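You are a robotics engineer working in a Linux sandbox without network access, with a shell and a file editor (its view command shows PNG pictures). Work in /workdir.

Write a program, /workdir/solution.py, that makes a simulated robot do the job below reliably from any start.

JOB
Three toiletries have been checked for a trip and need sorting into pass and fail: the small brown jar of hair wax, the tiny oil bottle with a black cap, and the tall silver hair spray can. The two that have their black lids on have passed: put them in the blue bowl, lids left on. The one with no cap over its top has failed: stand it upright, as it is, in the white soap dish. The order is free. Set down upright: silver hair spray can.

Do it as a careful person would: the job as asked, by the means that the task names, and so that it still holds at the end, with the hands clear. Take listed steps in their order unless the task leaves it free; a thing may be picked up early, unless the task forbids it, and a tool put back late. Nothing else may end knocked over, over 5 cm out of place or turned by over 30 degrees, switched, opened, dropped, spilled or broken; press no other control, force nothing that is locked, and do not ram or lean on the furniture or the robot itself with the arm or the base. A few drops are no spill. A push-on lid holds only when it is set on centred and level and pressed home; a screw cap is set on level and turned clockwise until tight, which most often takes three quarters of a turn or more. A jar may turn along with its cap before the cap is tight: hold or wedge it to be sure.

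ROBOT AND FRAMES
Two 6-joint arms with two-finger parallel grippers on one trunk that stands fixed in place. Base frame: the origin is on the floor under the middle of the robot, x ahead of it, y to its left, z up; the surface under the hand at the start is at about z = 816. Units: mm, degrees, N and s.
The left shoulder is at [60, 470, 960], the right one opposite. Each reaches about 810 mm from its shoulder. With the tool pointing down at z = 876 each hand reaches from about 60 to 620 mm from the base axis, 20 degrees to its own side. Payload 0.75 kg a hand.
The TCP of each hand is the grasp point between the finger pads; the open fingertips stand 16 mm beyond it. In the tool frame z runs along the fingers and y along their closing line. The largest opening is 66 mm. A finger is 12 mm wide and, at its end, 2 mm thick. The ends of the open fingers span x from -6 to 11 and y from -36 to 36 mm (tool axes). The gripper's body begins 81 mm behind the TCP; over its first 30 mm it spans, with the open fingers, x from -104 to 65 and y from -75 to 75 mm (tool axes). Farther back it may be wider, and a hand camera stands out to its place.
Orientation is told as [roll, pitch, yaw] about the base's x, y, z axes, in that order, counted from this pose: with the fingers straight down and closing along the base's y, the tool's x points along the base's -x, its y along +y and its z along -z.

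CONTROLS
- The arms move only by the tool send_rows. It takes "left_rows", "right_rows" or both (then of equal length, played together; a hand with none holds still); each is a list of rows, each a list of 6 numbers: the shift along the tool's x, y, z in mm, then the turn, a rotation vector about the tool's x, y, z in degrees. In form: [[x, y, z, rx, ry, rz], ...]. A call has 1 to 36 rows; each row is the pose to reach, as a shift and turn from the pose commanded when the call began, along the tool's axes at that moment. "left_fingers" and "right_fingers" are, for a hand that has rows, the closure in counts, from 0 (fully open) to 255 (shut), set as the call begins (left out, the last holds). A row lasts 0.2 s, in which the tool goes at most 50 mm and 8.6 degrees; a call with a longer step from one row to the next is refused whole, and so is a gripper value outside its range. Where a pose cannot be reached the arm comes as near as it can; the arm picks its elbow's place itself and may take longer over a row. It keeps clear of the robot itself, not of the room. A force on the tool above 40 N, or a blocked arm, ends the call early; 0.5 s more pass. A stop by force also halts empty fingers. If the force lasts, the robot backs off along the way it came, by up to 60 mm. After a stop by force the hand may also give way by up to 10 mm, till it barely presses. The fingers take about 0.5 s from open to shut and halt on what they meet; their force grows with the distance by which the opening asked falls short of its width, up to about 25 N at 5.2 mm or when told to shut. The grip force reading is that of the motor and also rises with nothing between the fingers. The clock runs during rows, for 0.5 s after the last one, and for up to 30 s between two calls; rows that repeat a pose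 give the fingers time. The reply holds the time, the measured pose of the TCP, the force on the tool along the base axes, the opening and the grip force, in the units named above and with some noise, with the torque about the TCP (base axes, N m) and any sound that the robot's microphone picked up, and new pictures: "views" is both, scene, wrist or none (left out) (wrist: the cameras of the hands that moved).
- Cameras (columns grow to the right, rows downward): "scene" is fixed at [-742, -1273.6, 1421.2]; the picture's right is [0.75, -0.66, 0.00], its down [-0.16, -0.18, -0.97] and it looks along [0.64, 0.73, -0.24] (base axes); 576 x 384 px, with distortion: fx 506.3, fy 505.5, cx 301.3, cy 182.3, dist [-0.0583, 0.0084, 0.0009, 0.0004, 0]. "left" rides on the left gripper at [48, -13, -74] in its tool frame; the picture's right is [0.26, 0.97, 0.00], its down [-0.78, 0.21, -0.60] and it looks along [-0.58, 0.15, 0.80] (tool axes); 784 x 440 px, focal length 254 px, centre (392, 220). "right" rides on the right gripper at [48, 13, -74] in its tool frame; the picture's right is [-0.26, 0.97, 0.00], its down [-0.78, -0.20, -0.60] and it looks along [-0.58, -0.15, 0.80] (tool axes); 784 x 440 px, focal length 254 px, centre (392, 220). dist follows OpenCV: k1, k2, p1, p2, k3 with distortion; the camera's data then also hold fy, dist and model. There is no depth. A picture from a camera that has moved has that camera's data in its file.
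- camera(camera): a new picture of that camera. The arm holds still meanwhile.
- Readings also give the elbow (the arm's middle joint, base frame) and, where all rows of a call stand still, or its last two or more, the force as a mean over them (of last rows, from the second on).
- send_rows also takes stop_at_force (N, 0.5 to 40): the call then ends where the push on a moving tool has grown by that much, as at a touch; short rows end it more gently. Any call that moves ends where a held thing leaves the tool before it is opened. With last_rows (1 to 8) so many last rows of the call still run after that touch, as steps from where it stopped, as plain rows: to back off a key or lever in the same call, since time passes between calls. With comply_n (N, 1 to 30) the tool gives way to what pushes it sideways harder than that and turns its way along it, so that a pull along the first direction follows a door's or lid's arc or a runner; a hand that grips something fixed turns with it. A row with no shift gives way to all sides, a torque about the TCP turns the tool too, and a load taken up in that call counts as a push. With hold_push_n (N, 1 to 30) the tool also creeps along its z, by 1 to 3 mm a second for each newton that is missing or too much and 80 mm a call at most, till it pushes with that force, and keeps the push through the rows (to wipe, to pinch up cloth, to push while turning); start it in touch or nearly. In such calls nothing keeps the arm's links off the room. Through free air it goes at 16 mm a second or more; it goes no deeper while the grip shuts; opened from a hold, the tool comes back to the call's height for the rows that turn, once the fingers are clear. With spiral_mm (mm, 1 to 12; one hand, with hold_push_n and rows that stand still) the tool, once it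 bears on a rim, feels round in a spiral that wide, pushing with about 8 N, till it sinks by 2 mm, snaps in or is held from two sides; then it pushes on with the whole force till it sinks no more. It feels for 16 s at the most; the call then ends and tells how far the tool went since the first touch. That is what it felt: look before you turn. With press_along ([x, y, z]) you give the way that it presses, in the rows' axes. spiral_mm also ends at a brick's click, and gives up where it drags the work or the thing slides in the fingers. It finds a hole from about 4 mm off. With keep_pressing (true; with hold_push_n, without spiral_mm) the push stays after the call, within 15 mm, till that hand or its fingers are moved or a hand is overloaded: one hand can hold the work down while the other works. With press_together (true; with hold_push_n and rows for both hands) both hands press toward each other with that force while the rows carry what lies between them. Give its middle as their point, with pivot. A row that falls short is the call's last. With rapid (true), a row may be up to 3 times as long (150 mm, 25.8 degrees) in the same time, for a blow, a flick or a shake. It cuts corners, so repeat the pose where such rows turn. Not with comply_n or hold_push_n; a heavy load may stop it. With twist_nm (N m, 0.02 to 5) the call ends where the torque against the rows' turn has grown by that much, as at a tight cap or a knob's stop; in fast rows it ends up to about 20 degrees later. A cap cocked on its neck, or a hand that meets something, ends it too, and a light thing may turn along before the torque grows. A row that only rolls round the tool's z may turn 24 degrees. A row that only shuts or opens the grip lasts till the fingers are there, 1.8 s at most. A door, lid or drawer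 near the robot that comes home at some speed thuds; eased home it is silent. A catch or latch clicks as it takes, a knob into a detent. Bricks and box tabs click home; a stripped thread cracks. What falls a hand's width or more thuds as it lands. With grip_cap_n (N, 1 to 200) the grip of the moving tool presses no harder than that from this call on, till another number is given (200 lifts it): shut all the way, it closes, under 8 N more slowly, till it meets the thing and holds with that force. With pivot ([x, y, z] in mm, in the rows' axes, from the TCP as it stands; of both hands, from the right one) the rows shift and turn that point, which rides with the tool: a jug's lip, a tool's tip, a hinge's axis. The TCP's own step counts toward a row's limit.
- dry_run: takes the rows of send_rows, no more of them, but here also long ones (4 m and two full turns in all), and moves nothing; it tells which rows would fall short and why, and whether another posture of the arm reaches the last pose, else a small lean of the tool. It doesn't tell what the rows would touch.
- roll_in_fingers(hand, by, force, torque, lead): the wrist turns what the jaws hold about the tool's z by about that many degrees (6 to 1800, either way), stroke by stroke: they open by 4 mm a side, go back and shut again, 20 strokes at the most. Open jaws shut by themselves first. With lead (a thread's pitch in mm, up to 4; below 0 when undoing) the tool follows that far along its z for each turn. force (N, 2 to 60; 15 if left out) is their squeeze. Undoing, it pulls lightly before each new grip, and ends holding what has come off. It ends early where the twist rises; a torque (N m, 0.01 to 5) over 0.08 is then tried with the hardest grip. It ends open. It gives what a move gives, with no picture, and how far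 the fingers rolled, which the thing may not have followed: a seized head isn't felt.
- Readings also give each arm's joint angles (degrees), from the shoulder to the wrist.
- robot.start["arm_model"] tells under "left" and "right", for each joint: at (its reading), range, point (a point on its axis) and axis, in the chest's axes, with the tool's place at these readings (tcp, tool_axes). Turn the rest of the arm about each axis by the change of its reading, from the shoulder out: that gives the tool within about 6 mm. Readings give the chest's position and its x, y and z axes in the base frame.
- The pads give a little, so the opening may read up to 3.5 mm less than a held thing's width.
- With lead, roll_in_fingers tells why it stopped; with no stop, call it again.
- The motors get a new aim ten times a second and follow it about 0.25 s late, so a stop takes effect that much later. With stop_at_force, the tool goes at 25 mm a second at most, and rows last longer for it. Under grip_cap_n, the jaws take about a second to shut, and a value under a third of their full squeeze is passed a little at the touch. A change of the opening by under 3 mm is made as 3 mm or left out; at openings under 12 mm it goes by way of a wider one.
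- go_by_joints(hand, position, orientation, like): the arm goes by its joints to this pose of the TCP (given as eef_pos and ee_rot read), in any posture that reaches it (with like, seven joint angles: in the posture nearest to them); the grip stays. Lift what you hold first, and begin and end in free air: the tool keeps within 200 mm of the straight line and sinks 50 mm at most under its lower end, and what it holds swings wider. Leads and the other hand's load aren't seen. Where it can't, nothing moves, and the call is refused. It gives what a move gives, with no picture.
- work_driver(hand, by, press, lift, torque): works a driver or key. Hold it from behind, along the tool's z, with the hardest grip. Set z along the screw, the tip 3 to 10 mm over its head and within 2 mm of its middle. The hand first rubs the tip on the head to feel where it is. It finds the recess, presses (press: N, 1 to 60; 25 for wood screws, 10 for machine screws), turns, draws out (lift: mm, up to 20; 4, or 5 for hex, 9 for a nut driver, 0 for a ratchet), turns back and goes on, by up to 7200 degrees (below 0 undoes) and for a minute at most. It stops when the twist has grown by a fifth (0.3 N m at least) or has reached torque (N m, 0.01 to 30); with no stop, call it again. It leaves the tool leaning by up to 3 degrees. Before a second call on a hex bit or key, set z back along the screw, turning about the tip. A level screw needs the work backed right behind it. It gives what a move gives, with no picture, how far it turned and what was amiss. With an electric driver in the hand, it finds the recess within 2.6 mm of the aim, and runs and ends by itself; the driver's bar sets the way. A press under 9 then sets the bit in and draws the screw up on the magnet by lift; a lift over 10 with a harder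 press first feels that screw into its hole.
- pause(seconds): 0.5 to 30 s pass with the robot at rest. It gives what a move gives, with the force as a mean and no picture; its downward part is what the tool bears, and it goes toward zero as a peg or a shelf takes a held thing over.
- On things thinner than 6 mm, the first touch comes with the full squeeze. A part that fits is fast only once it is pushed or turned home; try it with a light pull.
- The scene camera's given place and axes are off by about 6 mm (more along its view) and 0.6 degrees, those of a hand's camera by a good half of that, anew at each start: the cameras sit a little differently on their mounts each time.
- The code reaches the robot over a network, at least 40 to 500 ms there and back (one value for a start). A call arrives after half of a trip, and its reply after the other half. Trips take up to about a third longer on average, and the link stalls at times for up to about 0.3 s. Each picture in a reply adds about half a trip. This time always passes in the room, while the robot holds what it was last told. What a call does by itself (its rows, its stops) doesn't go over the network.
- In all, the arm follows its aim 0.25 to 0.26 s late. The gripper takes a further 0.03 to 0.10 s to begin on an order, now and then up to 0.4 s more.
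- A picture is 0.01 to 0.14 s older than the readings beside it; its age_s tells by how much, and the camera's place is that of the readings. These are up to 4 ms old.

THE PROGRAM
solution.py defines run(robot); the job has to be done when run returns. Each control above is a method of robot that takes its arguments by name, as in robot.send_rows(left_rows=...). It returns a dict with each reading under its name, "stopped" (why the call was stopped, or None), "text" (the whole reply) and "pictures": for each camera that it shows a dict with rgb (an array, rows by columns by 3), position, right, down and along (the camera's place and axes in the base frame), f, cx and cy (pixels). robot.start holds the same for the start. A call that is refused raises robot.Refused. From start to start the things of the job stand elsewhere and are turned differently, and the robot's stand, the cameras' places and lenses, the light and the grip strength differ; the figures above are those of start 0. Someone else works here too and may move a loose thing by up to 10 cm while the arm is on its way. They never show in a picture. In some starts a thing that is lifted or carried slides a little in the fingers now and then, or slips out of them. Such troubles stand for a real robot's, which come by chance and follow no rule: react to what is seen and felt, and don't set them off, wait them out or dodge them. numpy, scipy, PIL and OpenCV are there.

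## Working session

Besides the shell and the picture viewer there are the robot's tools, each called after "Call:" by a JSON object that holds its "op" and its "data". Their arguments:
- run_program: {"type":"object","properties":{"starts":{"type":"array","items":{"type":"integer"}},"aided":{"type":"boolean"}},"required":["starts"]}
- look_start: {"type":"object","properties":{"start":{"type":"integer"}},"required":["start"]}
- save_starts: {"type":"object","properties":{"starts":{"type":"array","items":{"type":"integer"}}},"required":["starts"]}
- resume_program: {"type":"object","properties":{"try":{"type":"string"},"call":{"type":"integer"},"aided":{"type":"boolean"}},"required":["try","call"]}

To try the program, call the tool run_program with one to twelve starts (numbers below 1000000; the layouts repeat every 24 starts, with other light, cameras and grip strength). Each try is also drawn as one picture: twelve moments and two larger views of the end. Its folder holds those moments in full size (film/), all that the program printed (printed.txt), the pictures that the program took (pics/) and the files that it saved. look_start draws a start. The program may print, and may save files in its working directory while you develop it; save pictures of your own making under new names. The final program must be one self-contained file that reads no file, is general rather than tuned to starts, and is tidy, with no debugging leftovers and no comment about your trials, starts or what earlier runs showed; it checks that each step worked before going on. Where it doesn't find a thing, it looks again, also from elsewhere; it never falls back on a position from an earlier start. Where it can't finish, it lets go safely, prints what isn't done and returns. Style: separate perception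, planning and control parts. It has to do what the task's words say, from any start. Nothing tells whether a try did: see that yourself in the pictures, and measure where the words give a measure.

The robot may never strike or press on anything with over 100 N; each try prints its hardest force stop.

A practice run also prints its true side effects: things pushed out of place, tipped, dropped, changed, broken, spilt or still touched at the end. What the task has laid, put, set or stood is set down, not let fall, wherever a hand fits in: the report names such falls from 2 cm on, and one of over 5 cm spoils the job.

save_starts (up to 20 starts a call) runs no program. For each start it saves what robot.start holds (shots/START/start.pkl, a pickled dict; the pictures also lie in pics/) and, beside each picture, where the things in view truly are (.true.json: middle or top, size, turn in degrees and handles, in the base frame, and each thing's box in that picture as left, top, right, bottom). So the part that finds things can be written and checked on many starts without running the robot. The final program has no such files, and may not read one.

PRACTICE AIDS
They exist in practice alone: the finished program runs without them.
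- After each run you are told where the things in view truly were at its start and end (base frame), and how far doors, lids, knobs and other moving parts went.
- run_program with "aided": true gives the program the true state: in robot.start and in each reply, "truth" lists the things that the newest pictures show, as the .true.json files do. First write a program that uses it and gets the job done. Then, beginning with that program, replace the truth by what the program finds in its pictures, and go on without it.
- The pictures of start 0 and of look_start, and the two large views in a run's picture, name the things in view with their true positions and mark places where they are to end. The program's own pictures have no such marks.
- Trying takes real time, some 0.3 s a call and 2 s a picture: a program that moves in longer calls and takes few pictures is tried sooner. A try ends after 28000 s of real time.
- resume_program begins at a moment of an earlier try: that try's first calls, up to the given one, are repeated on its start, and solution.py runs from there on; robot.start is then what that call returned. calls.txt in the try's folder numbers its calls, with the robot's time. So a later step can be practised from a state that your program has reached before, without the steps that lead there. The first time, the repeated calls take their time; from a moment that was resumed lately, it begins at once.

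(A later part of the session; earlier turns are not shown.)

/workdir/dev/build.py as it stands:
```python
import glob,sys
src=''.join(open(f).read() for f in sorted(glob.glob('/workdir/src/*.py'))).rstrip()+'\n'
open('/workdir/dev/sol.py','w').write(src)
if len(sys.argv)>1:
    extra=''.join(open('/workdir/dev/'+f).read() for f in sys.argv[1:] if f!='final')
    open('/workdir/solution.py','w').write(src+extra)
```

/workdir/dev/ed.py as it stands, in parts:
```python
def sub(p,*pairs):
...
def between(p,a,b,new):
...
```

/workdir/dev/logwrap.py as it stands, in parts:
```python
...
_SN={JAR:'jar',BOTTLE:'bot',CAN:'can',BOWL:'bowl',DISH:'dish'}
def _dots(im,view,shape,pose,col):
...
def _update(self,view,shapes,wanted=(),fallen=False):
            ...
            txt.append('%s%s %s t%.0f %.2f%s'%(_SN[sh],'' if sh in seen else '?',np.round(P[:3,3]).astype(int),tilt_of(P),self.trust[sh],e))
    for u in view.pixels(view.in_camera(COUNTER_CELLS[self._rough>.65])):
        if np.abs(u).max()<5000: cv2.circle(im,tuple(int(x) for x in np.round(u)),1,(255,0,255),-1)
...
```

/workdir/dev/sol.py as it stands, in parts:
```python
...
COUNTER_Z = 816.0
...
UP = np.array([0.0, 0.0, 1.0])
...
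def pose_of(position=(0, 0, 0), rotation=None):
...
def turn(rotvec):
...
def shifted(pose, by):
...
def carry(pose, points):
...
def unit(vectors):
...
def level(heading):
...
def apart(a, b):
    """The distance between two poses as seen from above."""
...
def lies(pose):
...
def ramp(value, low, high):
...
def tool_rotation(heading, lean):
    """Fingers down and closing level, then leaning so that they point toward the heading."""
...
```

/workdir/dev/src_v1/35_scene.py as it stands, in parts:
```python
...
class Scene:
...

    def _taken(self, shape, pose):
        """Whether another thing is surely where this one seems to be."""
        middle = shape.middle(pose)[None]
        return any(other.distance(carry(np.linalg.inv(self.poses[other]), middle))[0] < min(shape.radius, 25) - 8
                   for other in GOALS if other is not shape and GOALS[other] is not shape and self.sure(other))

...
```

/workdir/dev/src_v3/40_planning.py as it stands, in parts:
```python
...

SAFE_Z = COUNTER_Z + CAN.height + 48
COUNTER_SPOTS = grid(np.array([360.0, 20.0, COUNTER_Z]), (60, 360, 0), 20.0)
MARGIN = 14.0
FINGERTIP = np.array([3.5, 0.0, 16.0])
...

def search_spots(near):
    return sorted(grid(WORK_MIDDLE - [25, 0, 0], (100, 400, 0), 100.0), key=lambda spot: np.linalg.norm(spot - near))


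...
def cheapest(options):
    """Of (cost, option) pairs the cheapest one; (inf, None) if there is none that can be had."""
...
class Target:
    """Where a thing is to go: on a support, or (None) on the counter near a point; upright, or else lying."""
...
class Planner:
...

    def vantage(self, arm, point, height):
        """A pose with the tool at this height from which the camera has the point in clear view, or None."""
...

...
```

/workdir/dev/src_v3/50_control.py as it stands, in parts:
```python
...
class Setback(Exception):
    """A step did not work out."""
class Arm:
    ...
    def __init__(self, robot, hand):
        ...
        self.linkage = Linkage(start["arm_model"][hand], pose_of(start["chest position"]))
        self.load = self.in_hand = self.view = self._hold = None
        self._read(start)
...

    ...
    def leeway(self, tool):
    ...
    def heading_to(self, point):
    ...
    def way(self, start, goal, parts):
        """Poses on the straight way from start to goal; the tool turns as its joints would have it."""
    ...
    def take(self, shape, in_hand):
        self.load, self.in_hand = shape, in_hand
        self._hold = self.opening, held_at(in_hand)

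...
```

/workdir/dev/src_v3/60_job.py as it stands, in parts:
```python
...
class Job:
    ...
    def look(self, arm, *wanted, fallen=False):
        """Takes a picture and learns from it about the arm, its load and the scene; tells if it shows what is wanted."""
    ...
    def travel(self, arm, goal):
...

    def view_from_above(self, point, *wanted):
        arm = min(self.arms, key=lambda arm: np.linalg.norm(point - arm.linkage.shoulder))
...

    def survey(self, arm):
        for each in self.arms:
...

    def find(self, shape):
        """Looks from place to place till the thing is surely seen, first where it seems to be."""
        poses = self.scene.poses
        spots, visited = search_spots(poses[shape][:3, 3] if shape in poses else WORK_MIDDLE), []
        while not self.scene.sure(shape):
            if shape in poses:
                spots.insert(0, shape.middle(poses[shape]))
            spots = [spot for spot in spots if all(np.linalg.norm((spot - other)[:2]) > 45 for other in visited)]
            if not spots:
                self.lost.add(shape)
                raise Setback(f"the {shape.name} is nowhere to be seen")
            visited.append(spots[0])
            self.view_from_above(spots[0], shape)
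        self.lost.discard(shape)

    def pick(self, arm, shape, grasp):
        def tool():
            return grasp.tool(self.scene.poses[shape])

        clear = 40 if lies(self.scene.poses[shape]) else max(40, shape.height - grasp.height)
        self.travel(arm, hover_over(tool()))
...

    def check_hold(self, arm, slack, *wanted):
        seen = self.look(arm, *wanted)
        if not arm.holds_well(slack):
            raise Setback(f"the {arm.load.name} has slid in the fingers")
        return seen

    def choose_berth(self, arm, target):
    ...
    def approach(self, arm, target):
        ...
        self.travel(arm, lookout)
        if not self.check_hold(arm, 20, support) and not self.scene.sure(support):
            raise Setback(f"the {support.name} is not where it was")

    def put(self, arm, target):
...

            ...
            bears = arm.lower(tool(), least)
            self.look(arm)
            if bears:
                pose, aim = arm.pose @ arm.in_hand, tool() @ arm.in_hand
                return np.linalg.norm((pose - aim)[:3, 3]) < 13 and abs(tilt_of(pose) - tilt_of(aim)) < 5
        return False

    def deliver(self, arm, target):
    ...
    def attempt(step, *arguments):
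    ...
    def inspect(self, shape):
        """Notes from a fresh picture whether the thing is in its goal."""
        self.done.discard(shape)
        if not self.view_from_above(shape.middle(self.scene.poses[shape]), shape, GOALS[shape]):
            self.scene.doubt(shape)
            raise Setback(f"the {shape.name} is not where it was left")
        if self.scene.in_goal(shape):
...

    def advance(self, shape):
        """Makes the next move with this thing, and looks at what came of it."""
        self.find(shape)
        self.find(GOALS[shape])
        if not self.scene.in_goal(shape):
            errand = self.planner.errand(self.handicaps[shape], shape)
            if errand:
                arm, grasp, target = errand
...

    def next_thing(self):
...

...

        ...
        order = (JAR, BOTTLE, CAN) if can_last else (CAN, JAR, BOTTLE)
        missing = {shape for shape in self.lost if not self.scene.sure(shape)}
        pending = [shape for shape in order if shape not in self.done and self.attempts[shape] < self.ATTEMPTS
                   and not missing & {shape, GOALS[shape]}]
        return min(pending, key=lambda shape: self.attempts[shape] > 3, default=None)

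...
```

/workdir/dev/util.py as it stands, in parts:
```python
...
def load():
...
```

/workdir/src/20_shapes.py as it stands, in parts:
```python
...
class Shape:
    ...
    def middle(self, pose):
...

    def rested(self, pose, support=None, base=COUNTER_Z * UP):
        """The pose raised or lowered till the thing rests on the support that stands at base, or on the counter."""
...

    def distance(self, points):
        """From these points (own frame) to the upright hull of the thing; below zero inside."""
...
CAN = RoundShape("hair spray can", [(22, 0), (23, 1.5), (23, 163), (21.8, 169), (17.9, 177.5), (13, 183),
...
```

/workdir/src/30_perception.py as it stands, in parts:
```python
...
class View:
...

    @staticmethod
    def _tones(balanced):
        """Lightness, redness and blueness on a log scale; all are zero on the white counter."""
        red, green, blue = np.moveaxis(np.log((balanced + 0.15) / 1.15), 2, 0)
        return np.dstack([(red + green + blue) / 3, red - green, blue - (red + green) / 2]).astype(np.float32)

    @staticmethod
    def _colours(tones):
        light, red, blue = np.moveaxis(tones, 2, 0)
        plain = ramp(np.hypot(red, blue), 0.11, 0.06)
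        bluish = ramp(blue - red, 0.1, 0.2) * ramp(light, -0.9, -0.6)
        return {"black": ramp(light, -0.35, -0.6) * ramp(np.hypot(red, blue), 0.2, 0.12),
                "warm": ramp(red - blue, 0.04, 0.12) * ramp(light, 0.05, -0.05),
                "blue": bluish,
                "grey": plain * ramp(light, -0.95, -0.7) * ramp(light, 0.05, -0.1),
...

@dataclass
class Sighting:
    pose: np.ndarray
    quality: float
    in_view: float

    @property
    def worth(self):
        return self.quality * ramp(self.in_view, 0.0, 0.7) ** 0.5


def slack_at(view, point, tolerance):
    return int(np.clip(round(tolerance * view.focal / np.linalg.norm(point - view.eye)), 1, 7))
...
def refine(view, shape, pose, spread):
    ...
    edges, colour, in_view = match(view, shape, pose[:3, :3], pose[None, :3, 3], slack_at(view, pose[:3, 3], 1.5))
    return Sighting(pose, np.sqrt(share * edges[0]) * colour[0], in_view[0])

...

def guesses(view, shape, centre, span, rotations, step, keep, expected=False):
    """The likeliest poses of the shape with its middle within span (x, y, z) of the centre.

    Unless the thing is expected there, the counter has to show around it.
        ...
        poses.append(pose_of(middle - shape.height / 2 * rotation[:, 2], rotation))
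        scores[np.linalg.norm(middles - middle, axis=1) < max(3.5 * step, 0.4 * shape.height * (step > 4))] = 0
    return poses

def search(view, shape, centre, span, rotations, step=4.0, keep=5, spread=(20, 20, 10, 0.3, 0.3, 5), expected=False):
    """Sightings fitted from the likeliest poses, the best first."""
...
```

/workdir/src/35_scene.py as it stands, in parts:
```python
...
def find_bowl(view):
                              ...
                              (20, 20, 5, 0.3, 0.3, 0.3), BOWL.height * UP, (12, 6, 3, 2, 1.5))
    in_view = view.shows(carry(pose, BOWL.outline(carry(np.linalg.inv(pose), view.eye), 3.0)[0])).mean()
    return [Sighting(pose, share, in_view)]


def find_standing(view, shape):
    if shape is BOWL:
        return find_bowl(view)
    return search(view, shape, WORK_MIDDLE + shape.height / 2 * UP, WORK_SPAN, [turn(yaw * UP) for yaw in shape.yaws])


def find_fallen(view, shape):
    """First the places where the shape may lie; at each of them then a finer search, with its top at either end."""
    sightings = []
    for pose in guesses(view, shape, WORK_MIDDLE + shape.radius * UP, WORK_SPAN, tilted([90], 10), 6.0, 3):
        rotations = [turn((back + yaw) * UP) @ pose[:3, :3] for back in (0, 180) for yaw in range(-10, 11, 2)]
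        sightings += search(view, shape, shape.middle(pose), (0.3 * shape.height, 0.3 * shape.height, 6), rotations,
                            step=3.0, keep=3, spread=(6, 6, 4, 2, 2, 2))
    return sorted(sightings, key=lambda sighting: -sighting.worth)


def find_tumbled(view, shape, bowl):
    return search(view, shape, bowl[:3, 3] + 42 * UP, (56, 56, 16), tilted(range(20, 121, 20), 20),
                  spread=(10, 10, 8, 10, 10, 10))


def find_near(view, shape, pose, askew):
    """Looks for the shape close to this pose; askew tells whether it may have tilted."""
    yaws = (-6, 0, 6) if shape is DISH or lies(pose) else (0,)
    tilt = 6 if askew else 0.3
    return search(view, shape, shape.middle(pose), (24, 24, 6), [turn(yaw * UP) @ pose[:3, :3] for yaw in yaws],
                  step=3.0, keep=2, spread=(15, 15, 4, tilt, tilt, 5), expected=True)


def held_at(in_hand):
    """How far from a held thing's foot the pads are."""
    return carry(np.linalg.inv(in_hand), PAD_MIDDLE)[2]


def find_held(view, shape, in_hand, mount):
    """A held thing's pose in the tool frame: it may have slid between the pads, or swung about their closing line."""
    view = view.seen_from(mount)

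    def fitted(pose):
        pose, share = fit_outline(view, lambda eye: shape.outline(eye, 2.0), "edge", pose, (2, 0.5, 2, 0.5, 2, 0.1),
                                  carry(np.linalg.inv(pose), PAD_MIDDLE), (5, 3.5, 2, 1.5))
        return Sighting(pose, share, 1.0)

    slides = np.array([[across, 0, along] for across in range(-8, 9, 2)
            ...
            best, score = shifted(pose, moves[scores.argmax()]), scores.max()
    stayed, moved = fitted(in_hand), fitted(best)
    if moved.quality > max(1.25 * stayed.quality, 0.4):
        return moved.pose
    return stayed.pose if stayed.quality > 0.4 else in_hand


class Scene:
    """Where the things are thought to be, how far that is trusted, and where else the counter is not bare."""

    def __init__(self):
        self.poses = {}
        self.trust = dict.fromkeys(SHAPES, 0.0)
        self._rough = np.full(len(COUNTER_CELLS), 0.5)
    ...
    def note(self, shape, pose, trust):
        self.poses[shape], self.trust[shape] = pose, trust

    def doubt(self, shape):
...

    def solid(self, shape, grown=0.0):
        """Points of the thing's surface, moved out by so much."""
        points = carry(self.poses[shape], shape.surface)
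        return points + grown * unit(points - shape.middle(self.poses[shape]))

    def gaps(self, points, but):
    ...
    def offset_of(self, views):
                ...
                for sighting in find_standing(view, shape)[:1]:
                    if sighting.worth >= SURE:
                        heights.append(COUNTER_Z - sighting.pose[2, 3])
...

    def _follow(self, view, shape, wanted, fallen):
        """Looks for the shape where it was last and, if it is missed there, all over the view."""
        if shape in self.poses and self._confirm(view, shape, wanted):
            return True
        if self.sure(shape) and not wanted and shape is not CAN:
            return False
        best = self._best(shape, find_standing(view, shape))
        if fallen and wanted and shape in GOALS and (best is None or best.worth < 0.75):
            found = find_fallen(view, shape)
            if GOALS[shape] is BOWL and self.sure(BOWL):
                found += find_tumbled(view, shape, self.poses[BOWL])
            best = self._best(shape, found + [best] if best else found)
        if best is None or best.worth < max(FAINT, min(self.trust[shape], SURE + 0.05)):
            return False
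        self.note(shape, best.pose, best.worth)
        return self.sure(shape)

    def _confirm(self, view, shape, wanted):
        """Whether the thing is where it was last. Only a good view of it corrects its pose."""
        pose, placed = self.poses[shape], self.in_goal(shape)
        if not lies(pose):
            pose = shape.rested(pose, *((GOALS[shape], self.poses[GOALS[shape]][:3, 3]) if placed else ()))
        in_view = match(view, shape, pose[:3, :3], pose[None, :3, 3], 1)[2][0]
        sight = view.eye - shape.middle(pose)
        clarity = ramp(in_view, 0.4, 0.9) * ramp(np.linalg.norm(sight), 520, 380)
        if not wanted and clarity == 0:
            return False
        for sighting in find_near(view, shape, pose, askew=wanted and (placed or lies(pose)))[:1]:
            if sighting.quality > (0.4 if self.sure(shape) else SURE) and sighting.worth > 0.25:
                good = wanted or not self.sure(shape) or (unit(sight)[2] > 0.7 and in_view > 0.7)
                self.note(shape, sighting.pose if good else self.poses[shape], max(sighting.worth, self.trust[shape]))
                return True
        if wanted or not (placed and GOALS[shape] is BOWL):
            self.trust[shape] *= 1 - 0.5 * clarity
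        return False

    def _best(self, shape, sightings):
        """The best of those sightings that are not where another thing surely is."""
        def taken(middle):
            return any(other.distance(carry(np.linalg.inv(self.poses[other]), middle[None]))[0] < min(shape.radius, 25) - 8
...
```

```bash
cd /workdir/dev; python3 - <<'E'
from ed import *
between('src/30_perception.py','@dataclass\nclass Sighting','def slack_at','''@dataclass
class Sighting:
    """A fitted pose, how well the outline in view agrees, how much of it is in view, and what that is worth as proof."""
    pose: np.ndarray
    quality: float
    in_view: float
    worth: float


''')
sub('src/30_perception.py',
('''    return Sighting(pose, np.sqrt(share * edges[0]) * colour[0], in_view[0])''','''    quality = np.sqrt(share * edges[0]) * colour[0]
    return Sighting(pose, quality, in_view[0], quality * ramp(in_view[0], 0.0, 0.7) ** 0.5)'''),
('''def guesses(view, shape, centre, span, rotations, step, keep, expected=False):
    """The likeliest poses of the shape with its middle within span (x, y, z) of the centre.
''','''def guesses(view, shape, centre, span, rotations, step, keep, spacing, expected=False):
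    """The likeliest poses of the shape, at least spacing apart, with its middle within span (x, y, z) of the centre.
'''),
('< max(3.5 * step, 0.4 * shape.height * (step > 4))] = 0','< spacing] = 0'))
between('src/30_perception.py','def search(',None,'''def search(view, shape, centre, span, rotations, step, keep, spread, expected=False):
    """Sightings fitted from the likeliest poses, the best first."""
    sightings = []
    for pose in guesses(view, shape, centre, span, rotations, step, keep, 3.5 * step, expected):
        sighting = refine(view, shape, pose, spread)
        if not expected:
            sighting.worth *= grounded(view, shape, shape.middle(sighting.pose)[None], sighting.pose[:3, :3])[0]
        sightings.append(sighting)
    return sorted(sightings, key=lambda sighting: -sighting.worth)
''')
between('src/35_scene.py','''    in_view = view.shows(carry(pose, BOWL.outline''','def held_at','''    in_view = view.shows(carry(pose, BOWL.outline(carry(np.linalg.inv(pose), view.eye), 3.0)[0])).mean()
    return [Sighting(pose, share, in_view, ramp(share, 0.0, 0.7))]


def find_standing(view, shape):
    if shape is BOWL:
        return find_bowl(view)
    return search(view, shape, WORK_MIDDLE + shape.height / 2 * UP, WORK_SPAN, [turn(yaw * UP) for yaw in shape.yaws],
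                  step=4.0, keep=5, spread=(20, 20, 10, 0.3, 0.3, 5))


def find_lying(view, shape, pose, span, headings, expected=False):
    """A fine search around a lying pose. The can's sides fade into its shadow, so less is asked of its outline."""
    rotations = [turn((heading + yaw) * UP) @ pose[:3, :3] for heading in headings for yaw in range(-10, 11, 2)]
    sightings = search(view, shape, shape.middle(pose), (span, span, 6), rotations,
                       step=3.0, keep=3, spread=(6, 6, 4, 2, 2, 2), expected=expected)
    for sighting in sightings if shape is CAN else []:
        sighting.quality, sighting.worth = 1.15 * sighting.quality, 1.15 * sighting.worth
    return sightings


def find_fallen(view, shape):
    """Only a near view of a whole thing proves which way round it lies."""
    places = guesses(view, shape, WORK_MIDDLE + shape.radius * UP, WORK_SPAN, tilted([90], 10),
                     step=6.0, keep=3, spacing=0.4 * shape.height)
    sightings = [sighting for pose in places for sighting in find_lying(view, shape, pose, 0.3 * shape.height, (0, 180))]
    for sighting in sightings:
        if sighting.in_view < 0.85 or np.linalg.norm(shape.middle(sighting.pose) - view.eye) > 430:
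            sighting.worth = min(0.8 * sighting.worth, SURE - 0.05)
    return sightings


def find_tumbled(view, shape, bowl):
    return search(view, shape, bowl[:3, 3] + 42 * UP, (56, 56, 16), tilted(range(20, 121, 20), 20),
                  step=4.0, keep=5, spread=(10, 10, 8, 10, 10, 10))


def find_near(view, shape, pose, askew):
    """Looks for the shape close to this pose; askew tells whether it may have tilted."""
    if shape is BOWL:
        return [sighting for sighting in find_bowl(view) if apart(sighting.pose, pose) < 30]
    if lies(pose) and not askew:
        sightings = find_lying(view, shape, pose, 24, (0,), expected=True)
        for sighting in sightings:
            if sighting.in_view < 0.85 and shape is CAN:
                sighting.pose = shifted(sighting.pose, (pose - sighting.pose)[:3, 3] @ pose[:3, 2] * pose[:3, 2])
        return sightings
    yaws, tilt = (-6, 0, 6) if shape is DISH or lies(pose) else (0,), 6 if askew else 0.3
    return search(view, shape, shape.middle(pose), (24, 24, 6), [turn(yaw * UP) @ pose[:3, :3] for yaw in yaws],
                  step=3.0, keep=2, spread=(15, 15, 4, tilt, tilt, 5), expected=True)


''')
sub('src/35_scene.py',
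('''    def fitted(pose):
        pose, share = fit_outline(view, lambda eye: shape.outline(eye, 2.0), "edge", pose, (2, 0.5, 2, 0.5, 2, 0.1),
                                  carry(np.linalg.inv(pose), PAD_MIDDLE), (5, 3.5, 2, 1.5))
        return Sighting(pose, share, 1.0)
''','''    def fitted(pose):
        return fit_outline(view, lambda eye: shape.outline(eye, 2.0), "edge", pose, (2, 0.5, 2, 0.5, 2, 0.1),
                           carry(np.linalg.inv(pose), PAD_MIDDLE), (5, 3.5, 2, 1.5))
'''),
('''    stayed, moved = fitted(in_hand), fitted(best)
    if moved.quality > max(1.25 * stayed.quality, 0.4):
        return moved.pose
    return stayed.pose if stayed.quality > 0.4 else in_hand
''','''    (stayed, stayed_share), (moved, moved_share) = fitted(in_hand), fitted(best)
    if moved_share > max(1.25 * stayed_share, 0.4):
        return moved
    return stayed if stayed_share > 0.4 else in_hand
'''),
('''    """Where the things are thought to be, how far that is trusted, and where else the counter is not bare."""

    def __init__(self):
        self.poses = {}
''','''    """Where the things were last, how far that is trusted, where else they may be, and where the counter is not bare."""

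    def __init__(self):
        self.poses, self.hints = {}, {shape: [] for shape in SHAPES}
'''),
('''        self.poses[shape], self.trust[shape] = pose, trust
''','''        self.poses[shape], self.trust[shape], self.hints[shape] = pose, trust, []
'''),
('''    def solid(self, shape, grown=0.0):
        """Points of the thing's surface, moved out by so much."""
        points = carry(self.poses[shape], shape.surface)
        return points + grown * unit(points - shape.middle(self.poses[shape]))
''','''    def solid(self, shape, grown=0.0):
        return shape.solid(self.poses[shape], grown)
'''))
between('src/35_scene.py','    def _follow(','    def _best(','''    def _follow(self, view, shape, wanted, fallen):
        """Looks for the shape where it was last and, if it is missed there, all over the view."""
        if shape in self.poses and self._confirm(view, shape, wanted):
            return True
        if self.sure(shape) and not wanted and shape not in (CAN, BOWL):
            return False
        found = find_standing(view, shape)
        if fallen and wanted and shape in GOALS and not any(sighting.worth > 0.75 for sighting in found):
            found += find_fallen(view, shape)
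            if GOALS[shape] is BOWL and self.sure(BOWL):
                found += find_tumbled(view, shape, self.poses[BOWL])
        found = sorted((sighting for sighting in found if sighting.worth > FAINT and not self._taken(shape, sighting.pose)),
                       key=lambda sighting: -sighting.worth)
        if found and found[0].worth >= SURE + 0.05 * self.sure(shape):
            self.note(shape, found[0].pose, found[0].worth)
            return True
        self.hints[shape] += found[:2]
        return False

    def _confirm(self, view, shape, wanted):
        """Whether the thing is where it was last. Only a good view of it corrects its pose."""
        pose, placed = self.poses[shape], self.in_goal(shape)
        if not lies(pose):
            pose = shape.rested(pose, *((GOALS[shape], self.poses[GOALS[shape]][:3, 3]) if placed else ()))
        in_view = match(view, shape, pose[:3, :3], pose[None, :3, 3], 1)[2][0]
        sight = view.eye - shape.middle(pose)
        clarity = ramp(in_view, 0.4, 0.9) * ramp(np.linalg.norm(sight), 520, 380)
        if not wanted and clarity == 0 or lies(pose) and not self.sure(shape):
            return False
        for sighting in find_near(view, shape, pose, askew=wanted and placed)[:1]:
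            if sighting.quality > (0.4 if self.sure(shape) else SURE) and sighting.worth > 0.25:
                good = wanted or not self.sure(shape) or (unit(sight)[2] > 0.7 and in_view > 0.7)
                self.note(shape, sighting.pose if good else self.poses[shape], max(sighting.worth, self.trust[shape]))
                return True
        if wanted or not (placed and GOALS[shape] is BOWL):
            self.trust[shape] *= 1 - 0.5 * clarity
        return False

''')
between('src/35_scene.py','    def _best(',None,'''    def _taken(self, shape, pose):
        """Whether another thing surely is where the shape would be."""
        return any(other.distance(carry(np.linalg.inv(self.poses[other]), shape.middle(pose)[None]))[0] < min(shape.radius, 25) - 8
                   for other in GOALS if other is not shape and GOALS[other] is not shape and self.sure(other))
''')
sub('src/20_shapes.py',('''    def rested(self''','''    def solid(self, pose, grown=0.0):
        """Points of the thing's surface, moved out by so much."""
        points = carry(pose, self.surface)
        return points + grown * unit(points - self.middle(pose))

    def rested(self'''))
between('src/40_planning.py','    def vantage(','    @staticmethod\n    def at_height','''    @staticmethod
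    def vantage(arm, points):
        """A pose above all things from which the empty hand's camera looks down on most of the points, or None."""
        point, mount, options = points.mean(axis=0), arm.calibration.mount, []
        for aside, lean, ahead in itertools.product((0, -40, 40, -80, 80), range(-8, 61, 4), (8, 14, 20, 26)):
            rotation = tool_rotation(arm.heading_to(point) + aside, lean)
            sight, camera = rotation @ turn([0, -ahead, 0])[:, 2], rotation @ mount[:3, 3]
            tool = pose_of(point + sight * (VANTAGE_Z + camera[2] - point[2]) / sight[2] - camera, rotation)
            if arm.leeway(tool) > 8 and tool[0, 3] < COUNTER_CELLS[:, 0].max() - 70:
                unseen = 1 - arm.calibration.first_view.seen_from(tool @ mount).shows(points).mean()
                options.append((200 * unseen + abs(lean + ahead - 15) + 0.2 * (abs(aside) + abs(lean)), tool))
        return cheapest(options)[1]

''')
sub('src/40_planning.py',('SAFE_Z = COUNTER_Z + CAN.height + 48\n','SAFE_Z = COUNTER_Z + CAN.height + 48\nVANTAGE_Z = SAFE_Z + 35\n'),
('''def search_spots(near):
    return sorted(grid(WORK_MIDDLE - [25, 0, 0], (100, 400, 0), 100.0), key=lambda spot: np.linalg.norm(spot - near))
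''','''def search_areas(near):
    """Patches that cover the counter, each as points around it: first the one about this point, then by distance from it."""
    spots = [[x, y, COUNTER_Z] for x in (290, 420) for y in range(-360, 361, 120)]
    spots = [near] + sorted(spots, key=lambda spot: np.linalg.norm(spot - near))
    return [np.array([spot + 75 * level(heading) for heading in range(0, 360, 20)]) for spot in spots]
'''))
between('src/60_job.py','    def view_from_above(','    def survey(','''    def view_from_above(self, points, *wanted):
        for arm in sorted(self.arms, key=lambda arm: np.linalg.norm(points.mean(axis=0) - arm.linkage.shoulder)):
            vantage = self.planner.vantage(arm, points)
            if vantage is not None:
                self.travel(arm, vantage)
                return self.look(arm, *wanted, fallen=True)
        return False

''')
between('src/60_job.py','    def find(','    def pick(','''    def find(self, shape):
        """Looks from place to place till the thing is surely seen, and follows up what looks like it on the way."""
        scene, followed = self.scene, []
        last = shape.middle(scene.poses[shape]) if shape in scene.poses else WORK_MIDDLE
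        areas = search_areas(np.r_[last[:2], COUNTER_Z + 20])
        while not scene.sure(shape):
            hints = [hint for hint in scene.hints[shape]
                     if all(np.linalg.norm(shape.middle(hint.pose) - middle) > 25 for middle in followed)]
            if hints and len(followed) < 8:
                hint = max(hints, key=lambda hint: hint.worth - np.linalg.norm(shape.middle(hint.pose) - last) / 1500)
                followed.append(shape.middle(hint.pose))
                self.view_from_above(shape.solid(hint.pose, 20), shape)
            elif areas:
                self.view_from_above(areas.pop(0), shape)
            else:
                self.lost.add(shape)
                raise Setback(f"the {shape.name} is nowhere to be seen")
        self.lost.discard(shape)

''')
sub('src/60_job.py',
('''        if not self.check_hold(arm, 20, support) and not self.scene.sure(support):
''','''        if not self.check_hold(arm, 20, support):
            self.scene.doubt(support)
'''),
('''        self.look(arm, *wanted)
        for least in (20, -25):
            if not all(map(self.scene.sure, wanted)) or apart(tool(), arm.pose) > 25:
                return False
''','''        if not self.look(arm, *wanted):
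            return False
        for least in (20, -25):
            if not all(map(self.scene.sure, wanted)) or apart(tool(), arm.pose) > 25:
                return False
'''),
('''        self.look(arm)
        pose = arm.pose @ arm.in_hand
        self.deliver(arm, Target(near=arm.load.middle(pose), lying=lies(pose)))
''','''        """Sets the load down close by or, while another thing is unaccounted for, where it came from."""
        self.look(arm)
        pose = arm.pose @ arm.in_hand
        clear = all(self.scene.sure(shape) for shape in SHAPES if shape is not arm.load)
        self.deliver(arm, Target(near=arm.load.middle(pose) if clear else arm.taken_from, lying=lies(pose)))
'''),
('self.view_from_above(shape.middle(self.scene.poses[shape]), shape, GOALS[shape])','self.view_from_above(np.vstack([self.scene.solid(each, 10) for each in both]), *both)'),
('''        self.done.discard(shape)
''','''        self.done.discard(shape)
        near = apart(self.scene.poses[shape], self.scene.poses[GOALS[shape]]) < GOALS[shape].radius + 60
        both = (shape, GOALS[shape]) if near else (shape,)
'''),
('''        self.find(shape)
        self.find(GOALS[shape])
''','''        self.find(shape)
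        self.find(GOALS[shape])
        for other in set(SHAPES) - self.lost:
            self.attempt(self.find, other)
'''))
sub('src/50_control.py',('self.load = self.in_hand = self.view = self._hold = None','self.load = self.in_hand = self.taken_from = self.view = self._hold = None'),
('''        self.load, self.in_hand = shape, in_hand
''','''        self.load, self.in_hand, self.taken_from = shape, in_hand, self.pose[:3, 3]
'''))
sub('src/35_scene.py',('''                    if sighting.worth >= SURE:''','''                    if sighting.worth >= SURE and sighting.in_view > 0.6:'''))
E
python3 build.py; cat mock.py | head -60; grep -n "carry(pose, self.surface)\|carry(.*\.surface)" ../src/*.py | cut -c1-170
```

```text
"""Kinematic stand-in for logic tests: no pictures, truth plus noise, random troubles."""
from plan_test import *
import sol,traceback,io,contextlib
class World:
    class Refused(Exception): pass
    def __init__(s,k,p):
        s.rng=np.random.default_rng(k); s.p=p; s.job=j=layout(k%24); s.P=dict(j.scene.poses); s.n=0; s.ev=[]
        s.cmd={a.hand:a.reading for a in j.arms}; s.w={h:66. for h in HANDS}; s.held={}
        for a in j.arms: a.robot=s; a.sent=a.reading; a._dead_band=lambda q:(np.zeros(6),np.full(6,1e-3))
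    def rest(s,sh,P):
        for g in (BOWL,DISH):
            if apart(pose_of(sh.middle(P)),s.P[g])<g.radius-25: return sh.rested(P,g,s.P[g][:3,3])
        return sh.rested(P)
    def send_rows(s,views=None,**k):
        h='left' if 'left_rows' in k else 'right'; rows=np.array(k[h+'_rows']); s.n+=1; stop=None; F=0
        d=np.diff(np.vstack([np.zeros(6),rows])[:,:3],axis=0); R=turn(np.vstack([np.zeros(3),rows[:,3:]]))
        assert np.linalg.norm(d,axis=1).max()<50 and max(np.linalg.norm(rotvec_of(a.T@b)) for a,b in zip(R,R[1:]))<8.6,'step'
        T=s.cmd[h]=s.cmd[h]@pose_of(rows[-1,:3],turn(rows[-1,3:]))
        if h+'_fingers' in k:
            s.w[h]=66*(1-k[h+'_fingers']/255); s.held.pop(h,None)
            for sh in GOALS:
                if s.w[h]==0 and sh.distance(carry(np.linalg.inv(s.P[sh]),T[None,:3,3]))[0]<-5: s.w[h]=sh.width; s.held[h]=[sh,np.linalg.inv(T)@s.P[sh]]
        if h in s.held:
            sh,ih=s.held[h]; P=T@ih; up=s.rest(sh,P)[2,3]-P[2,3]
            if up>0: T=shifted(T,up*UP); F=3*up
            s.P[sh]=T@ih
            if up<-5 and len(rows)>3 and s.rng.random()<s.p:
                if s.rng.random()<.5: s.held[h][1]=ih@pose_of(-s.rng.uniform(5,28)*UP); s.ev.append('slide')
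                else:
                    del s.held[h]; s.w[h]=0; stop='left the tool'; s.ev.append('drop'+SN[sh]); s.cmd[h]=T
                    for _ in range(99):
                        Q=s.rest(sh,pose_of(P[:3,3]+np.r_[s.rng.normal(0,30,2),0],turn(s.rng.uniform(0,360)*UP)@turn([0,90,0]))); S=carry(Q,sh.surface)
                        if min(o.wall_distance(carry(np.linalg.inv(s.P[o]),S)).min() for o in SHAPES if o is not sh)>0: break
                    s.P[sh]=Q
        e=Rotation.from_matrix(T[:3,:3]@FINGERS_DOWN).as_euler('xyz',degrees=True)
        return {h+'_eef_pos':T[:3,3],h+'_ee_rot':e,h+'_gripper_width':s.w[h],h+'_force':[0,0,F],'stopped':stop,'text':''}
    def look(s,arm,*wanted,fallen=False):
        sc=s.job.scene
        if s.rng.random()<s.p/6:
            sh=SHAPES[s.rng.integers(5)]; Q=shifted(s.P[sh],s.rng.uniform(30,100)*level(s.rng.uniform(0,360)))
            if sh is not arm.load and not sc.in_goal(sh) and not sc.contents(sh) and 280<Q[0,3]<450 and all(apart(Q,s.P[o])>o.radius+sh.radius+10 for o in SHAPES if o is not sh): s.P[sh]=Q; s.ev.append('move'+SN[sh])
        if arm.load: arm.in_hand=s.held[arm.hand][1]; sc.note(arm.load,arm.pose@arm.in_hand,0)
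        for sh in SHAPES:
            if sh is not arm.load: sc.note(sh,shifted(s.P[sh],s.rng.normal(0,.7,3)),.9)
        return True
for k in range(int(sys.argv[1]),int(sys.argv[2])):
    W=World(k,float(sys.argv[3])); j=W.job; j.look=W.look; j.survey=lambda a:None; out=io.StringIO(); t=time.time()
    try:
        with contextlib.redirect_stdout(out): j.do()
    except Exception: traceback.print_exc(limit=-3)
    print(k,len(j.done),W.n,'%.0fs'%(time.time()-t),W.ev,out.getvalue().replace('Setback: ','').replace('the ','').replace('\n',' ')[:200],flush=True)
../src/20_shapes.py:15:        points = carry(pose, self.surface)
../src/20_shapes.py:20:        points = carry(pose, self.surface) - base
../src/40_planning.py:168:            solid = carry(outcome, shape.surface)
../src/40_planning.py:256:                solid = carry(tool @ in_hand, shape.surface)
../src/40_planning.py:263:        points = np.vstack([hand_points(arm.opening), carry(arm.in_hand, arm.load.surface)])
../src/40_planning.py:298:        points = np.vstack([hand_points(arm.opening), carry(arm.in_hand, arm.load.surface)])
../src/60_job.py:126:        return shifted(pose @ np.linalg.inv(arm.in_hand), (rim + MARGIN + 1 - carry(pose, arm.load.surface)[:, 2].min()) * UP)
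```

```bash
cd /workdir/dev; python3 - <<'E'
from ed import *
sub('src/60_job.py',
('''        self.find(shape)
        self.find(GOALS[shape])
        for other in set(SHAPES) - self.lost:
            self.attempt(self.find, other)
''','''        for each in SHAPES:
            if each not in self.lost:
                self.find(each)
'''),
('''        self.lost.discard(shape)

''','\n'),
('''        missing = {shape for shape in self.lost if not self.scene.sure(shape)}
''','''        self.lost = {shape for shape in self.lost if not self.scene.sure(shape)}
'''),('and not missing & {','and not self.lost & {'),
('carry(pose, arm.load.surface)[:, 2]','arm.load.solid(pose)[:, 2]'))
sub('src/20_shapes.py',('points = carry(pose, self.surface) - base','points = self.solid(pose) - base'))
sub('src/40_planning.py',('carry(outcome, shape.surface)','shape.solid(outcome)'),('carry(tool @ in_hand, shape.surface)','shape.solid(tool @ in_hand)'))
s=open('/workdir/src/40_planning.py').read().replace('carry(arm.in_hand, arm.load.surface)','arm.load.solid(arm.in_hand)'); open('/workdir/src/40_planning.py','w').write(s)
sub('dev/logwrap.py',('''    for u in view.pixels(view.in_camera(COUNTER_CELLS''','''    for sh in shapes:
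        for h in self.hints[sh][-2:]:
            _dots(im,view,sh,h.pose,(0,165,255))
        if self.hints[sh] and not self.sure(sh): h=max(self.hints[sh],key=lambda h:h.worth); txt.append('%s~%s %.2f'%(_SN[sh],np.round(sh.middle(h.pose)[:2]).astype(int),h.worth))
    for u in view.pixels(view.in_camera(COUNTER_CELLS'''))
E
python3 build.py; sed -n 1,25p plan_test.py; python3 mock.py 0 4 0.1
```

```text
from util import *
import glob,sys,types
SN={JAR:'jar',BOTTLE:'bot',CAN:'can',BOWL:'bowl',DISH:'dish',None:'ctr'}
def layout(s):
    T={}
    for f in glob.glob(f'/workdir/shots/{s}/pics/*.true.json'):
        d=json.load(open(f)); d=d if isinstance(d,list) else d.get('things',d)
        for t in d:
            if 'centre' in t: T[t['name']]=t
    st=pickle.load(open(f'/workdir/shots/{s}/start.pkl','rb')); job=Job(types.SimpleNamespace(start=st))
    for sh,n in NAMES.items():
        job.scene.note(sh,truepose(T[n]) if n in T else shifted(truepose(T[NAMES[JAR]]),[-40,80,0]),.9)
    c=np.array(T['pumice stone']['centre'] if 'pumice stone' in T else np.add(T[NAMES[JAR]]['centre'],[110,10,0]))
    job.scene._clutter=spatial.KDTree(COUNTER_CELLS[(((COUNTER_CELLS[:,:2]-c[:2])/[44,30])**2).sum(1)<1.2,:2])
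    for a in job.arms: a.reading=park_pose(a.side); a.view=a.calibration.view(Shot(st['pictures'][a.hand],a.reading,46))
    return job
def chain(job,sh,n=4):
    out=[]
    for k in range(n):
        t=time.process_time(); e=job.planner.errand(dict.fromkeys(job.arms,0),sh)
        if e is None: out.append('NONE %.0fs'%(time.process_time()-t)); return out,False
        arm,g,tg=e; P=job.scene.poses[sh]; arm.reading=g.tool(P); ih=g.in_hand(arm.reading,P); arm.load,arm.in_hand,arm.opening=sh,ih,sh.width; job.scene.trust[sh]=0
        c,b=job.planner.berth(arm,sh,ih,tg); goal=job.over(arm,b); hs=['b']+[int(arm.linkage.angles(x)[2]) for x in (hover_over(arm.reading),arm.reading,goal)]+['h']
        for p in ([job.planner.lookout(arm,goal,tg.support)] if tg.support else [])+[goal]:
            r=job.planner.route(arm,p); hs.append(int(carry(r[0]@ih,sh.surface)[:,2].min()-816))
0 3 80 10s ['slide'] 
1 3 115 25s ['dropjar'] hair wax jar slipped out of fingers. 
2 3 180 19s ['dropbot', 'slide'] oil bottle slipped out of fingers. 
3 2 323 304s ['dropjar', 'slide'] hair wax jar slipped out of fingers. there is no way to take hair wax jar. 
```

```bash
cd /workdir; python3 dev/build.py logwrap.py sabot.py; python3 -c "import solution"  2>&1 | tail -1
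```

```text
IndexError: list index out of range
```

Call:
{"op": "run_program", "data": {"starts": [1683,1925,240,253,736,485], "aided": true}}

```text
start 1683: the program ran to its end; ended at 383 s after 182 calls; force stops 2, the hardest at 40 N; side effects: none; picture: runs/013_start1683/film.png
truly, at the start (base frame, mm): hair wax tin middle [330.0, 81.0, 850.0], turned -90.0 degrees; small plastic bowl middle [323.0, -80.0, 852.0], turned -73.0 degrees; oil dropper bottle middle [290.0, 161.0, 856.0], turned -90.0 degrees; hair spray can middle [275.0, 314.0, 910.0], turned -120.0 degrees; soap dish top [420.0, 351.0, 826.0], turned -2.0 degrees; spray button middle [275.0, 314.0, 1013.0], slid to -0.0 (shut 0.0, open 3.0); toothbrush middle [530.0, -500.0, 824.0], turned -95.0 degrees; toothbrush middle [600.0, -490.0, 824.0], turned -86.0 degrees; lid middle [290.0, 161.0, 890.0], turned -90.0 degrees; soap dish middle [420.0, 351.0, 828.0], turned -2.0 degrees; comb middle [540.0, -750.0, 818.0], turned -83.0 degrees; wax tin lid middle [330.0, 81.0, 880.0], turned -90.0 degrees; tumbler middle [730.0, -420.0, 862.0], turned -90.0 degrees; bar of soap middle [650.0, -710.0, 831.0], turned -102.0 degrees; top toiletry drawer middle [443.0, -643.0, 657.0], slid to 0.0 (shut 0.0, open 400.0); toothbrush pot middle [770.0, -550.0, 866.0], turned -90.0 degrees
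truly, at the end (base frame, mm): hair wax tin middle [331.0, -69.0, 857.0], turned -97.0 degrees; small plastic bowl middle [322.0, -81.0, 852.0], turned -73.0 degrees; oil dropper bottle middle [307.0, -103.0, 863.0], turned -104.0 degrees; hair spray can middle [419.0, 350.0, 919.0], turned -103.0 degrees; soap dish top [420.0, 351.0, 826.0], turned -2.0 degrees; spray button middle [419.0, 350.0, 1022.0], slid to -0.0 (shut 0.0, open 3.0); soap dish middle [420.0, 351.0, 828.0], turned -2.0 degrees; lid middle [306.0, -102.0, 898.0], turned -104.0 degrees; toothbrush middle [530.0, -500.0, 824.0], turned -95.0 degrees; sponge middle [580.0, 520.0, 832.0]; wax tin lid middle [331.0, -69.0, 887.0], turned -97.0 degrees; toothbrush middle [600.0, -490.0, 824.0], turned -86.0 degrees
truly, parts that move: spray button slides from 0 (shut) to 3 (open) mm: -0 at the start, -0 to -0 on the way, -0 at the end; top toiletry drawer slides from 0 (shut) to 400 (open) mm: 0 at the start, 0 to 0 on the way, 0 at the end; soap pump slides from 0 (shut) to 15 (open) mm: -0 at the start, -0 to -0 on the way, -0 at the end; right cupboard door turns from 0 (shut) to 95 (open) degrees: 0 at the start, 0 to 0 on the way, 0 at the end; left cupboard door turns from 0 (shut) to 95 (open) degrees: 0 at the start, 0 to 0 on the way, 0 at the end
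Setback: the hair spray can is not where it was.
Setback: the hair wax jar is not where it was.
Setback: the right arm did not get where it was sent.
Setback: the oil bottle is not where it was.
Setback: the right arm stopped: stopped in row 3 (right hand): the force on the tool passed its limit at 40 N (the readings are from after the stop); the commanded pose is now the measured one.
Setback: the right arm stopped: stopped in row 3 (right hand): the force on the tool passed its limit at 40 N (the readings are from after the stop); the commanded pose is now the measured one.
Done: the hair wax jar in the blue bowl.
Done: the oil bottle in the blue bowl.
Done: the hair spray can in the soap dish.

start 1925: the program ran to its end; ended at 230 s after 125 calls; force stops 0; side effects: none; picture: runs/013_start1925/film.png
truly, at the start (base frame, mm): hair wax tin middle [380.0, 7.0, 850.0], turned -90.0 degrees; small plastic bowl middle [418.0, -196.0, 852.0], turned -113.0 degrees; oil dropper bottle middle [340.0, 87.0, 856.0], turned -90.0 degrees; hair spray can middle [414.0, 130.0, 910.0], turned 22.0 degrees; soap dish top [428.0, 268.0, 826.0], turned -147.0 degrees; spray button middle [414.0, 130.0, 1013.0], slid to -0.0 (shut 0.0, open 3.0); wax tin lid middle [380.0, 7.0, 880.0], turned -90.0 degrees; lid middle [340.0, 87.0, 890.0], turned -90.0 degrees; pumice stone middle [490.0, 17.0, 833.0], turned -90.0 degrees; soap dish middle [428.0, 268.0, 828.0], turned -147.0 degrees
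truly, at the end (base frame, mm): hair wax tin middle [432.0, -196.0, 857.0], turned -109.0 degrees; small plastic bowl middle [421.0, -205.0, 852.0], turned -110.0 degrees; oil dropper bottle middle [399.0, -222.0, 864.0], turned -117.0 degrees; hair spray can middle [429.0, 269.0, 919.0], turned 37.0 degrees; soap dish top [428.0, 268.0, 826.0], turned -147.0 degrees; spray button middle [429.0, 269.0, 1022.0], slid to -0.0 (shut 0.0, open 3.0); lid middle [399.0, -221.0, 899.0], turned -117.0 degrees; wax tin lid middle [432.0, -196.0, 887.0], turned -109.0 degrees; soap dish middle [428.0, 268.0, 828.0], turned -147.0 degrees; toothbrush middle [580.0, -550.0, 824.0], turned -95.0 degrees
truly, parts that move: spray button slides from 0 (shut) to 3 (open) mm: -0 at the start, -0 to -0 on the way, -0 at the end; right cupboard door turns from 0 (shut) to 95 (open) degrees: 0 at the start, 0 to 0 on the way, 0 at the end; left cupboard door turns from 0 (shut) to 95 (open) degrees: 0 at the start, 0 to 0 on the way, 0 at the end
Done: the hair wax jar in the blue bowl.
Done: the oil bottle in the blue bowl.
Done: the hair spray can in the soap dish.

start 240: the program ran to its end; ended at 387 s after 176 calls; force stops 0; side effects: none; picture: runs/013_start240/film.png
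truly, at the start (base frame, mm): hair wax tin middle [283.0, -90.0, 850.0], turned -90.0 degrees; small plastic bowl middle [355.0, -263.0, 852.0], turned 40.0 degrees; oil dropper bottle middle [243.0, -10.0, 856.0], turned -90.0 degrees; hair spray can middle [443.0, 9.0, 910.0], turned 107.0 degrees; soap dish top [439.0, 181.0, 826.0], turned -169.0 degrees; spray button middle [443.0, 9.0, 1013.0], slid to -0.0 (shut 0.0, open 3.0); lid middle [243.0, -10.0, 890.0], turned -90.0 degrees; wax tin lid middle [283.0, -90.0, 880.0], turned -90.0 degrees; pumice stone middle [393.0, -80.0, 833.0], turned -90.0 degrees; soap dish middle [439.0, 181.0, 828.0], turned -169.0 degrees
truly, at the end (base frame, mm): hair wax tin middle [367.0, -254.0, 857.0], turned -38.0 degrees; small plastic bowl middle [355.0, -263.0, 852.0], turned 40.0 degrees; oil dropper bottle middle [335.0, -280.0, 864.0], turned -162.0 degrees; hair spray can middle [440.0, 180.0, 919.0], turned -22.0 degrees; soap dish top [439.0, 181.0, 826.0], turned -169.0 degrees; lid middle [335.0, -281.0, 898.0], turned -162.0 degrees; spray button middle [440.0, 180.0, 1022.0], slid to -0.0 (shut 0.0, open 3.0); wax tin lid middle [367.0, -254.0, 887.0], turned -38.0 degrees; sponge middle [580.0, 420.0, 832.0]; soap dish middle [439.0, 181.0, 828.0], turned -169.0 degrees; toothbrush middle [530.0, -600.0, 824.0], turned -95.0 degrees; nail brush middle [580.0, 530.0, 833.0], turned -5.0 degrees
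truly, parts that move: spray button slides from 0 (shut) to 3 (open) mm: -0 at the start, -0 to -0 on the way, -0 at the end; drain stopper slides from 0 (shut) to 11 (open) mm: -0 at the start, -0 to -0 on the way, -0 at the end; soap pump slides from 0 (shut) to 15 (open) mm: -0 at the start, -0 to -0 on the way, -0 at the end; left cupboard door turns from 0 (shut) to 95 (open) degrees: 0 at the start, 0 to 0 on the way, 0 at the end; right cupboard door turns from 0 (shut) to 95 (open) degrees: 0 at the start, 0 to 0 on the way, 0 at the end
Setback: own drop.
Done: the hair wax jar in the blue bowl.
Done: the oil bottle in the blue bowl.
Done: the hair spray can in the soap dish.

start 253: the program ran to its end; ended at 408 s after 198 calls; force stops 0; side effects: none; picture: runs/013_start253/film.png
truly, at the start (base frame, mm): hair wax tin middle [330.0, 24.0, 850.0], turned -90.0 degrees; small plastic bowl middle [333.0, -187.0, 852.0], turned -87.0 degrees; oil dropper bottle middle [290.0, 104.0, 856.0], turned -90.0 degrees; hair spray can middle [280.0, 181.0, 910.0], turned -143.0 degrees; soap dish top [347.0, 339.0, 826.0], turned -71.0 degrees; spray button middle [280.0, 181.0, 1013.0], slid to -0.0 (shut 0.0, open 3.0); wax tin lid middle [330.0, 24.0, 880.0], turned -90.0 degrees; lid middle [290.0, 104.0, 890.0], turned -90.0 degrees; pumice stone middle [440.0, 34.0, 833.0], turned -90.0 degrees; soap dish middle [347.0, 339.0, 828.0], turned -71.0 degrees
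truly, at the end (base frame, mm): hair wax tin middle [344.0, -175.0, 857.0], turned -104.0 degrees; small plastic bowl middle [334.0, -186.0, 852.0], turned -87.0 degrees; oil dropper bottle middle [316.0, -206.0, 864.0], turned -114.0 degrees; hair spray can middle [347.0, 338.0, 919.0], turned 174.0 degrees; soap dish top [347.0, 339.0, 826.0], turned -71.0 degrees; spray button middle [347.0, 338.0, 1022.0], slid to -0.0 (shut 0.0, open 3.0); lid middle [316.0, -205.0, 898.0], turned -114.0 degrees; soap dish middle [347.0, 339.0, 828.0], turned -71.0 degrees; wax tin lid middle [344.0, -175.0, 887.0], turned -104.0 degrees; toothbrush middle [530.0, -550.0, 824.0], turned -95.0 degrees; sponge middle [580.0, 470.0, 832.0]; toothbrush middle [600.0, -540.0, 824.0], turned -86.0 degrees; nail brush middle [580.0, 580.0, 833.0], turned -5.0 degrees
truly, parts that move: spray button slides from 0 (shut) to 3 (open) mm: -0 at the start, -0 to -0 on the way, -0 at the end; soap pump slides from 0 (shut) to 15 (open) mm: -0 at the start, -0 to -0 on the way, -0 at the end; left cupboard door turns from 0 (shut) to 95 (open) degrees: 0 at the start, 0 to 0 on the way, 0 at the end; right cupboard door turns from 0 (shut) to 95 (open) degrees: 0 at the start, 0 to 0 on the way, 0 at the end
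Setback: own drop.
Done: the hair wax jar in the blue bowl.
Done: the oil bottle in the blue bowl.
Done: the hair spray can in the soap dish.

start 736: the program ran to its end; ended at 521 s after 189 calls; force stops 0; side effects: essential oil/cap on the floor; essential oil broken; spilled 28 ml or g; essential oil/cap was pushed out of place; essential oil was dropped, not set down; something was spilt; picture: runs/013_start736/film.png
truly, at the start (base frame, mm): hair wax tin middle [281.0, -40.0, 850.0], turned -90.0 degrees; small plastic bowl middle [349.0, -217.0, 852.0], turned 70.0 degrees; oil dropper bottle middle [241.0, 40.0, 856.0], turned -90.0 degrees; hair spray can middle [412.0, 112.0, 910.0], turned 179.0 degrees; soap dish top [286.0, 284.0, 826.0], turned 17.0 degrees; spray button middle [412.0, 112.0, 1013.0], slid to -0.0 (shut 0.0, open 3.0); wax tin lid middle [281.0, -40.0, 880.0], turned -90.0 degrees; lid middle [241.0, 40.0, 890.0], turned -90.0 degrees; pumice stone middle [391.0, -30.0, 833.0], turned -90.0 degrees; soap dish middle [286.0, 284.0, 828.0], turned 17.0 degrees
truly, at the end (base frame, mm): hair wax tin middle [359.0, -207.0, 857.0], turned -37.0 degrees; small plastic bowl middle [349.0, -217.0, 852.0], turned 70.0 degrees; oil dropper bottle middle [8014.0, -16998.0, -59962.0], turned -128.0 degrees; hair spray can middle [286.0, 285.0, 919.0], turned -156.0 degrees; soap dish top [286.0, 284.0, 826.0], turned 17.0 degrees; spray button middle [286.0, 285.0, 1022.0], slid to -0.0 (shut 0.0, open 3.0); soap dish middle [286.0, 284.0, 828.0], turned 17.0 degrees; wax tin lid middle [359.0, -207.0, 887.0], turned -37.0 degrees; toothbrush middle [530.0, -550.0, 824.0], turned -95.0 degrees; sponge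 middle [580.0, 470.0, 832.0]; nail brush middle [580.0, 580.0, 833.0], turned -5.0 degrees; toothbrush middle [600.0, -540.0, 824.0], turned -86.0 degrees
truly, parts that move: spray button slides from 0 (shut) to 3 (open) mm: -0 at the start, -0 to -0 on the way, -0 at the end; soap pump slides from 0 (shut) to 15 (open) mm: -0 at the start, -0 to -0 on the way, -0 at the end; spray bottle trigger turns from 0 (shut) to 20 (open) degrees: -0 at the start, -0 to -0 on the way, -0 at the end; right cupboard door turns from 0 (shut) to 95 (open) degrees: 0 at the start, 0 to 0 on the way, 0 at the end; left cupboard door turns from 0 (shut) to 95 (open) degrees: 0 at the start, 0 to 0 on the way, 0 at the end
Setback: the hair spray can slipped out of the fingers.
Setback: own drop.
Setback: the oil bottle is nowhere to be seen.
Done: the hair wax jar in the blue bowl.
NOT DONE: the oil bottle in the blue bowl.
Done: the hair spray can in the soap dish.

start 485: the program ran to its end; ended at 266 s after 143 calls; force stops 0; side effects: none; picture: runs/013_start485/film.png
truly, at the start (base frame, mm): hair wax tin middle [380.0, 7.0, 850.0], turned -90.0 degrees; small plastic bowl middle [418.0, -196.0, 852.0], turned -113.0 degrees; oil dropper bottle middle [340.0, 87.0, 856.0], turned -90.0 degrees; hair spray can middle [414.0, 130.0, 910.0], turned 22.0 degrees; soap dish top [428.0, 268.0, 826.0], turned -147.0 degrees; spray button middle [414.0, 130.0, 1013.0], slid to -0.0 (shut 0.0, open 3.0); wax tin lid middle [380.0, 7.0, 880.0], turned -90.0 degrees; lid middle [340.0, 87.0, 890.0], turned -90.0 degrees; pumice stone middle [490.0, 17.0, 833.0], turned -90.0 degrees; soap dish middle [428.0, 268.0, 828.0], turned -147.0 degrees
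truly, at the end (base frame, mm): hair wax tin middle [434.0, -191.0, 857.0], turned -64.0 degrees; small plastic bowl middle [423.0, -201.0, 852.0], turned -114.0 degrees; oil dropper bottle middle [403.0, -219.0, 864.0], turned -119.0 degrees; hair spray can middle [429.0, 269.0, 919.0], turned 38.0 degrees; soap dish top [428.0, 268.0, 826.0], turned -147.0 degrees; spray button middle [429.0, 269.0, 1022.0], slid to -0.0 (shut 0.0, open 3.0); lid middle [405.0, -220.0, 898.0], turned -119.0 degrees; wax tin lid middle [434.0, -191.0, 887.0], turned -64.0 degrees; soap dish middle [428.0, 268.0, 828.0], turned -147.0 degrees; toothbrush middle [580.0, -550.0, 824.0], turned -95.0 degrees
truly, parts that move: spray button slides from 0 (shut) to 3 (open) mm: -0 at the start, -0 to -0 on the way, -0 at the end; right cupboard door turns from 0 (shut) to 95 (open) degrees: 0 at the start, 0 to 0 on the way, 0 at the end; left cupboard door turns from 0 (shut) to 95 (open) degrees: 0 at the start, 0 to 0 on the way, 0 at the end
Setback: own drop.
Done: the hair wax jar in the blue bowl.
Done: the oil bottle in the blue bowl.
Done: the hair spray can in the soap dish.
```

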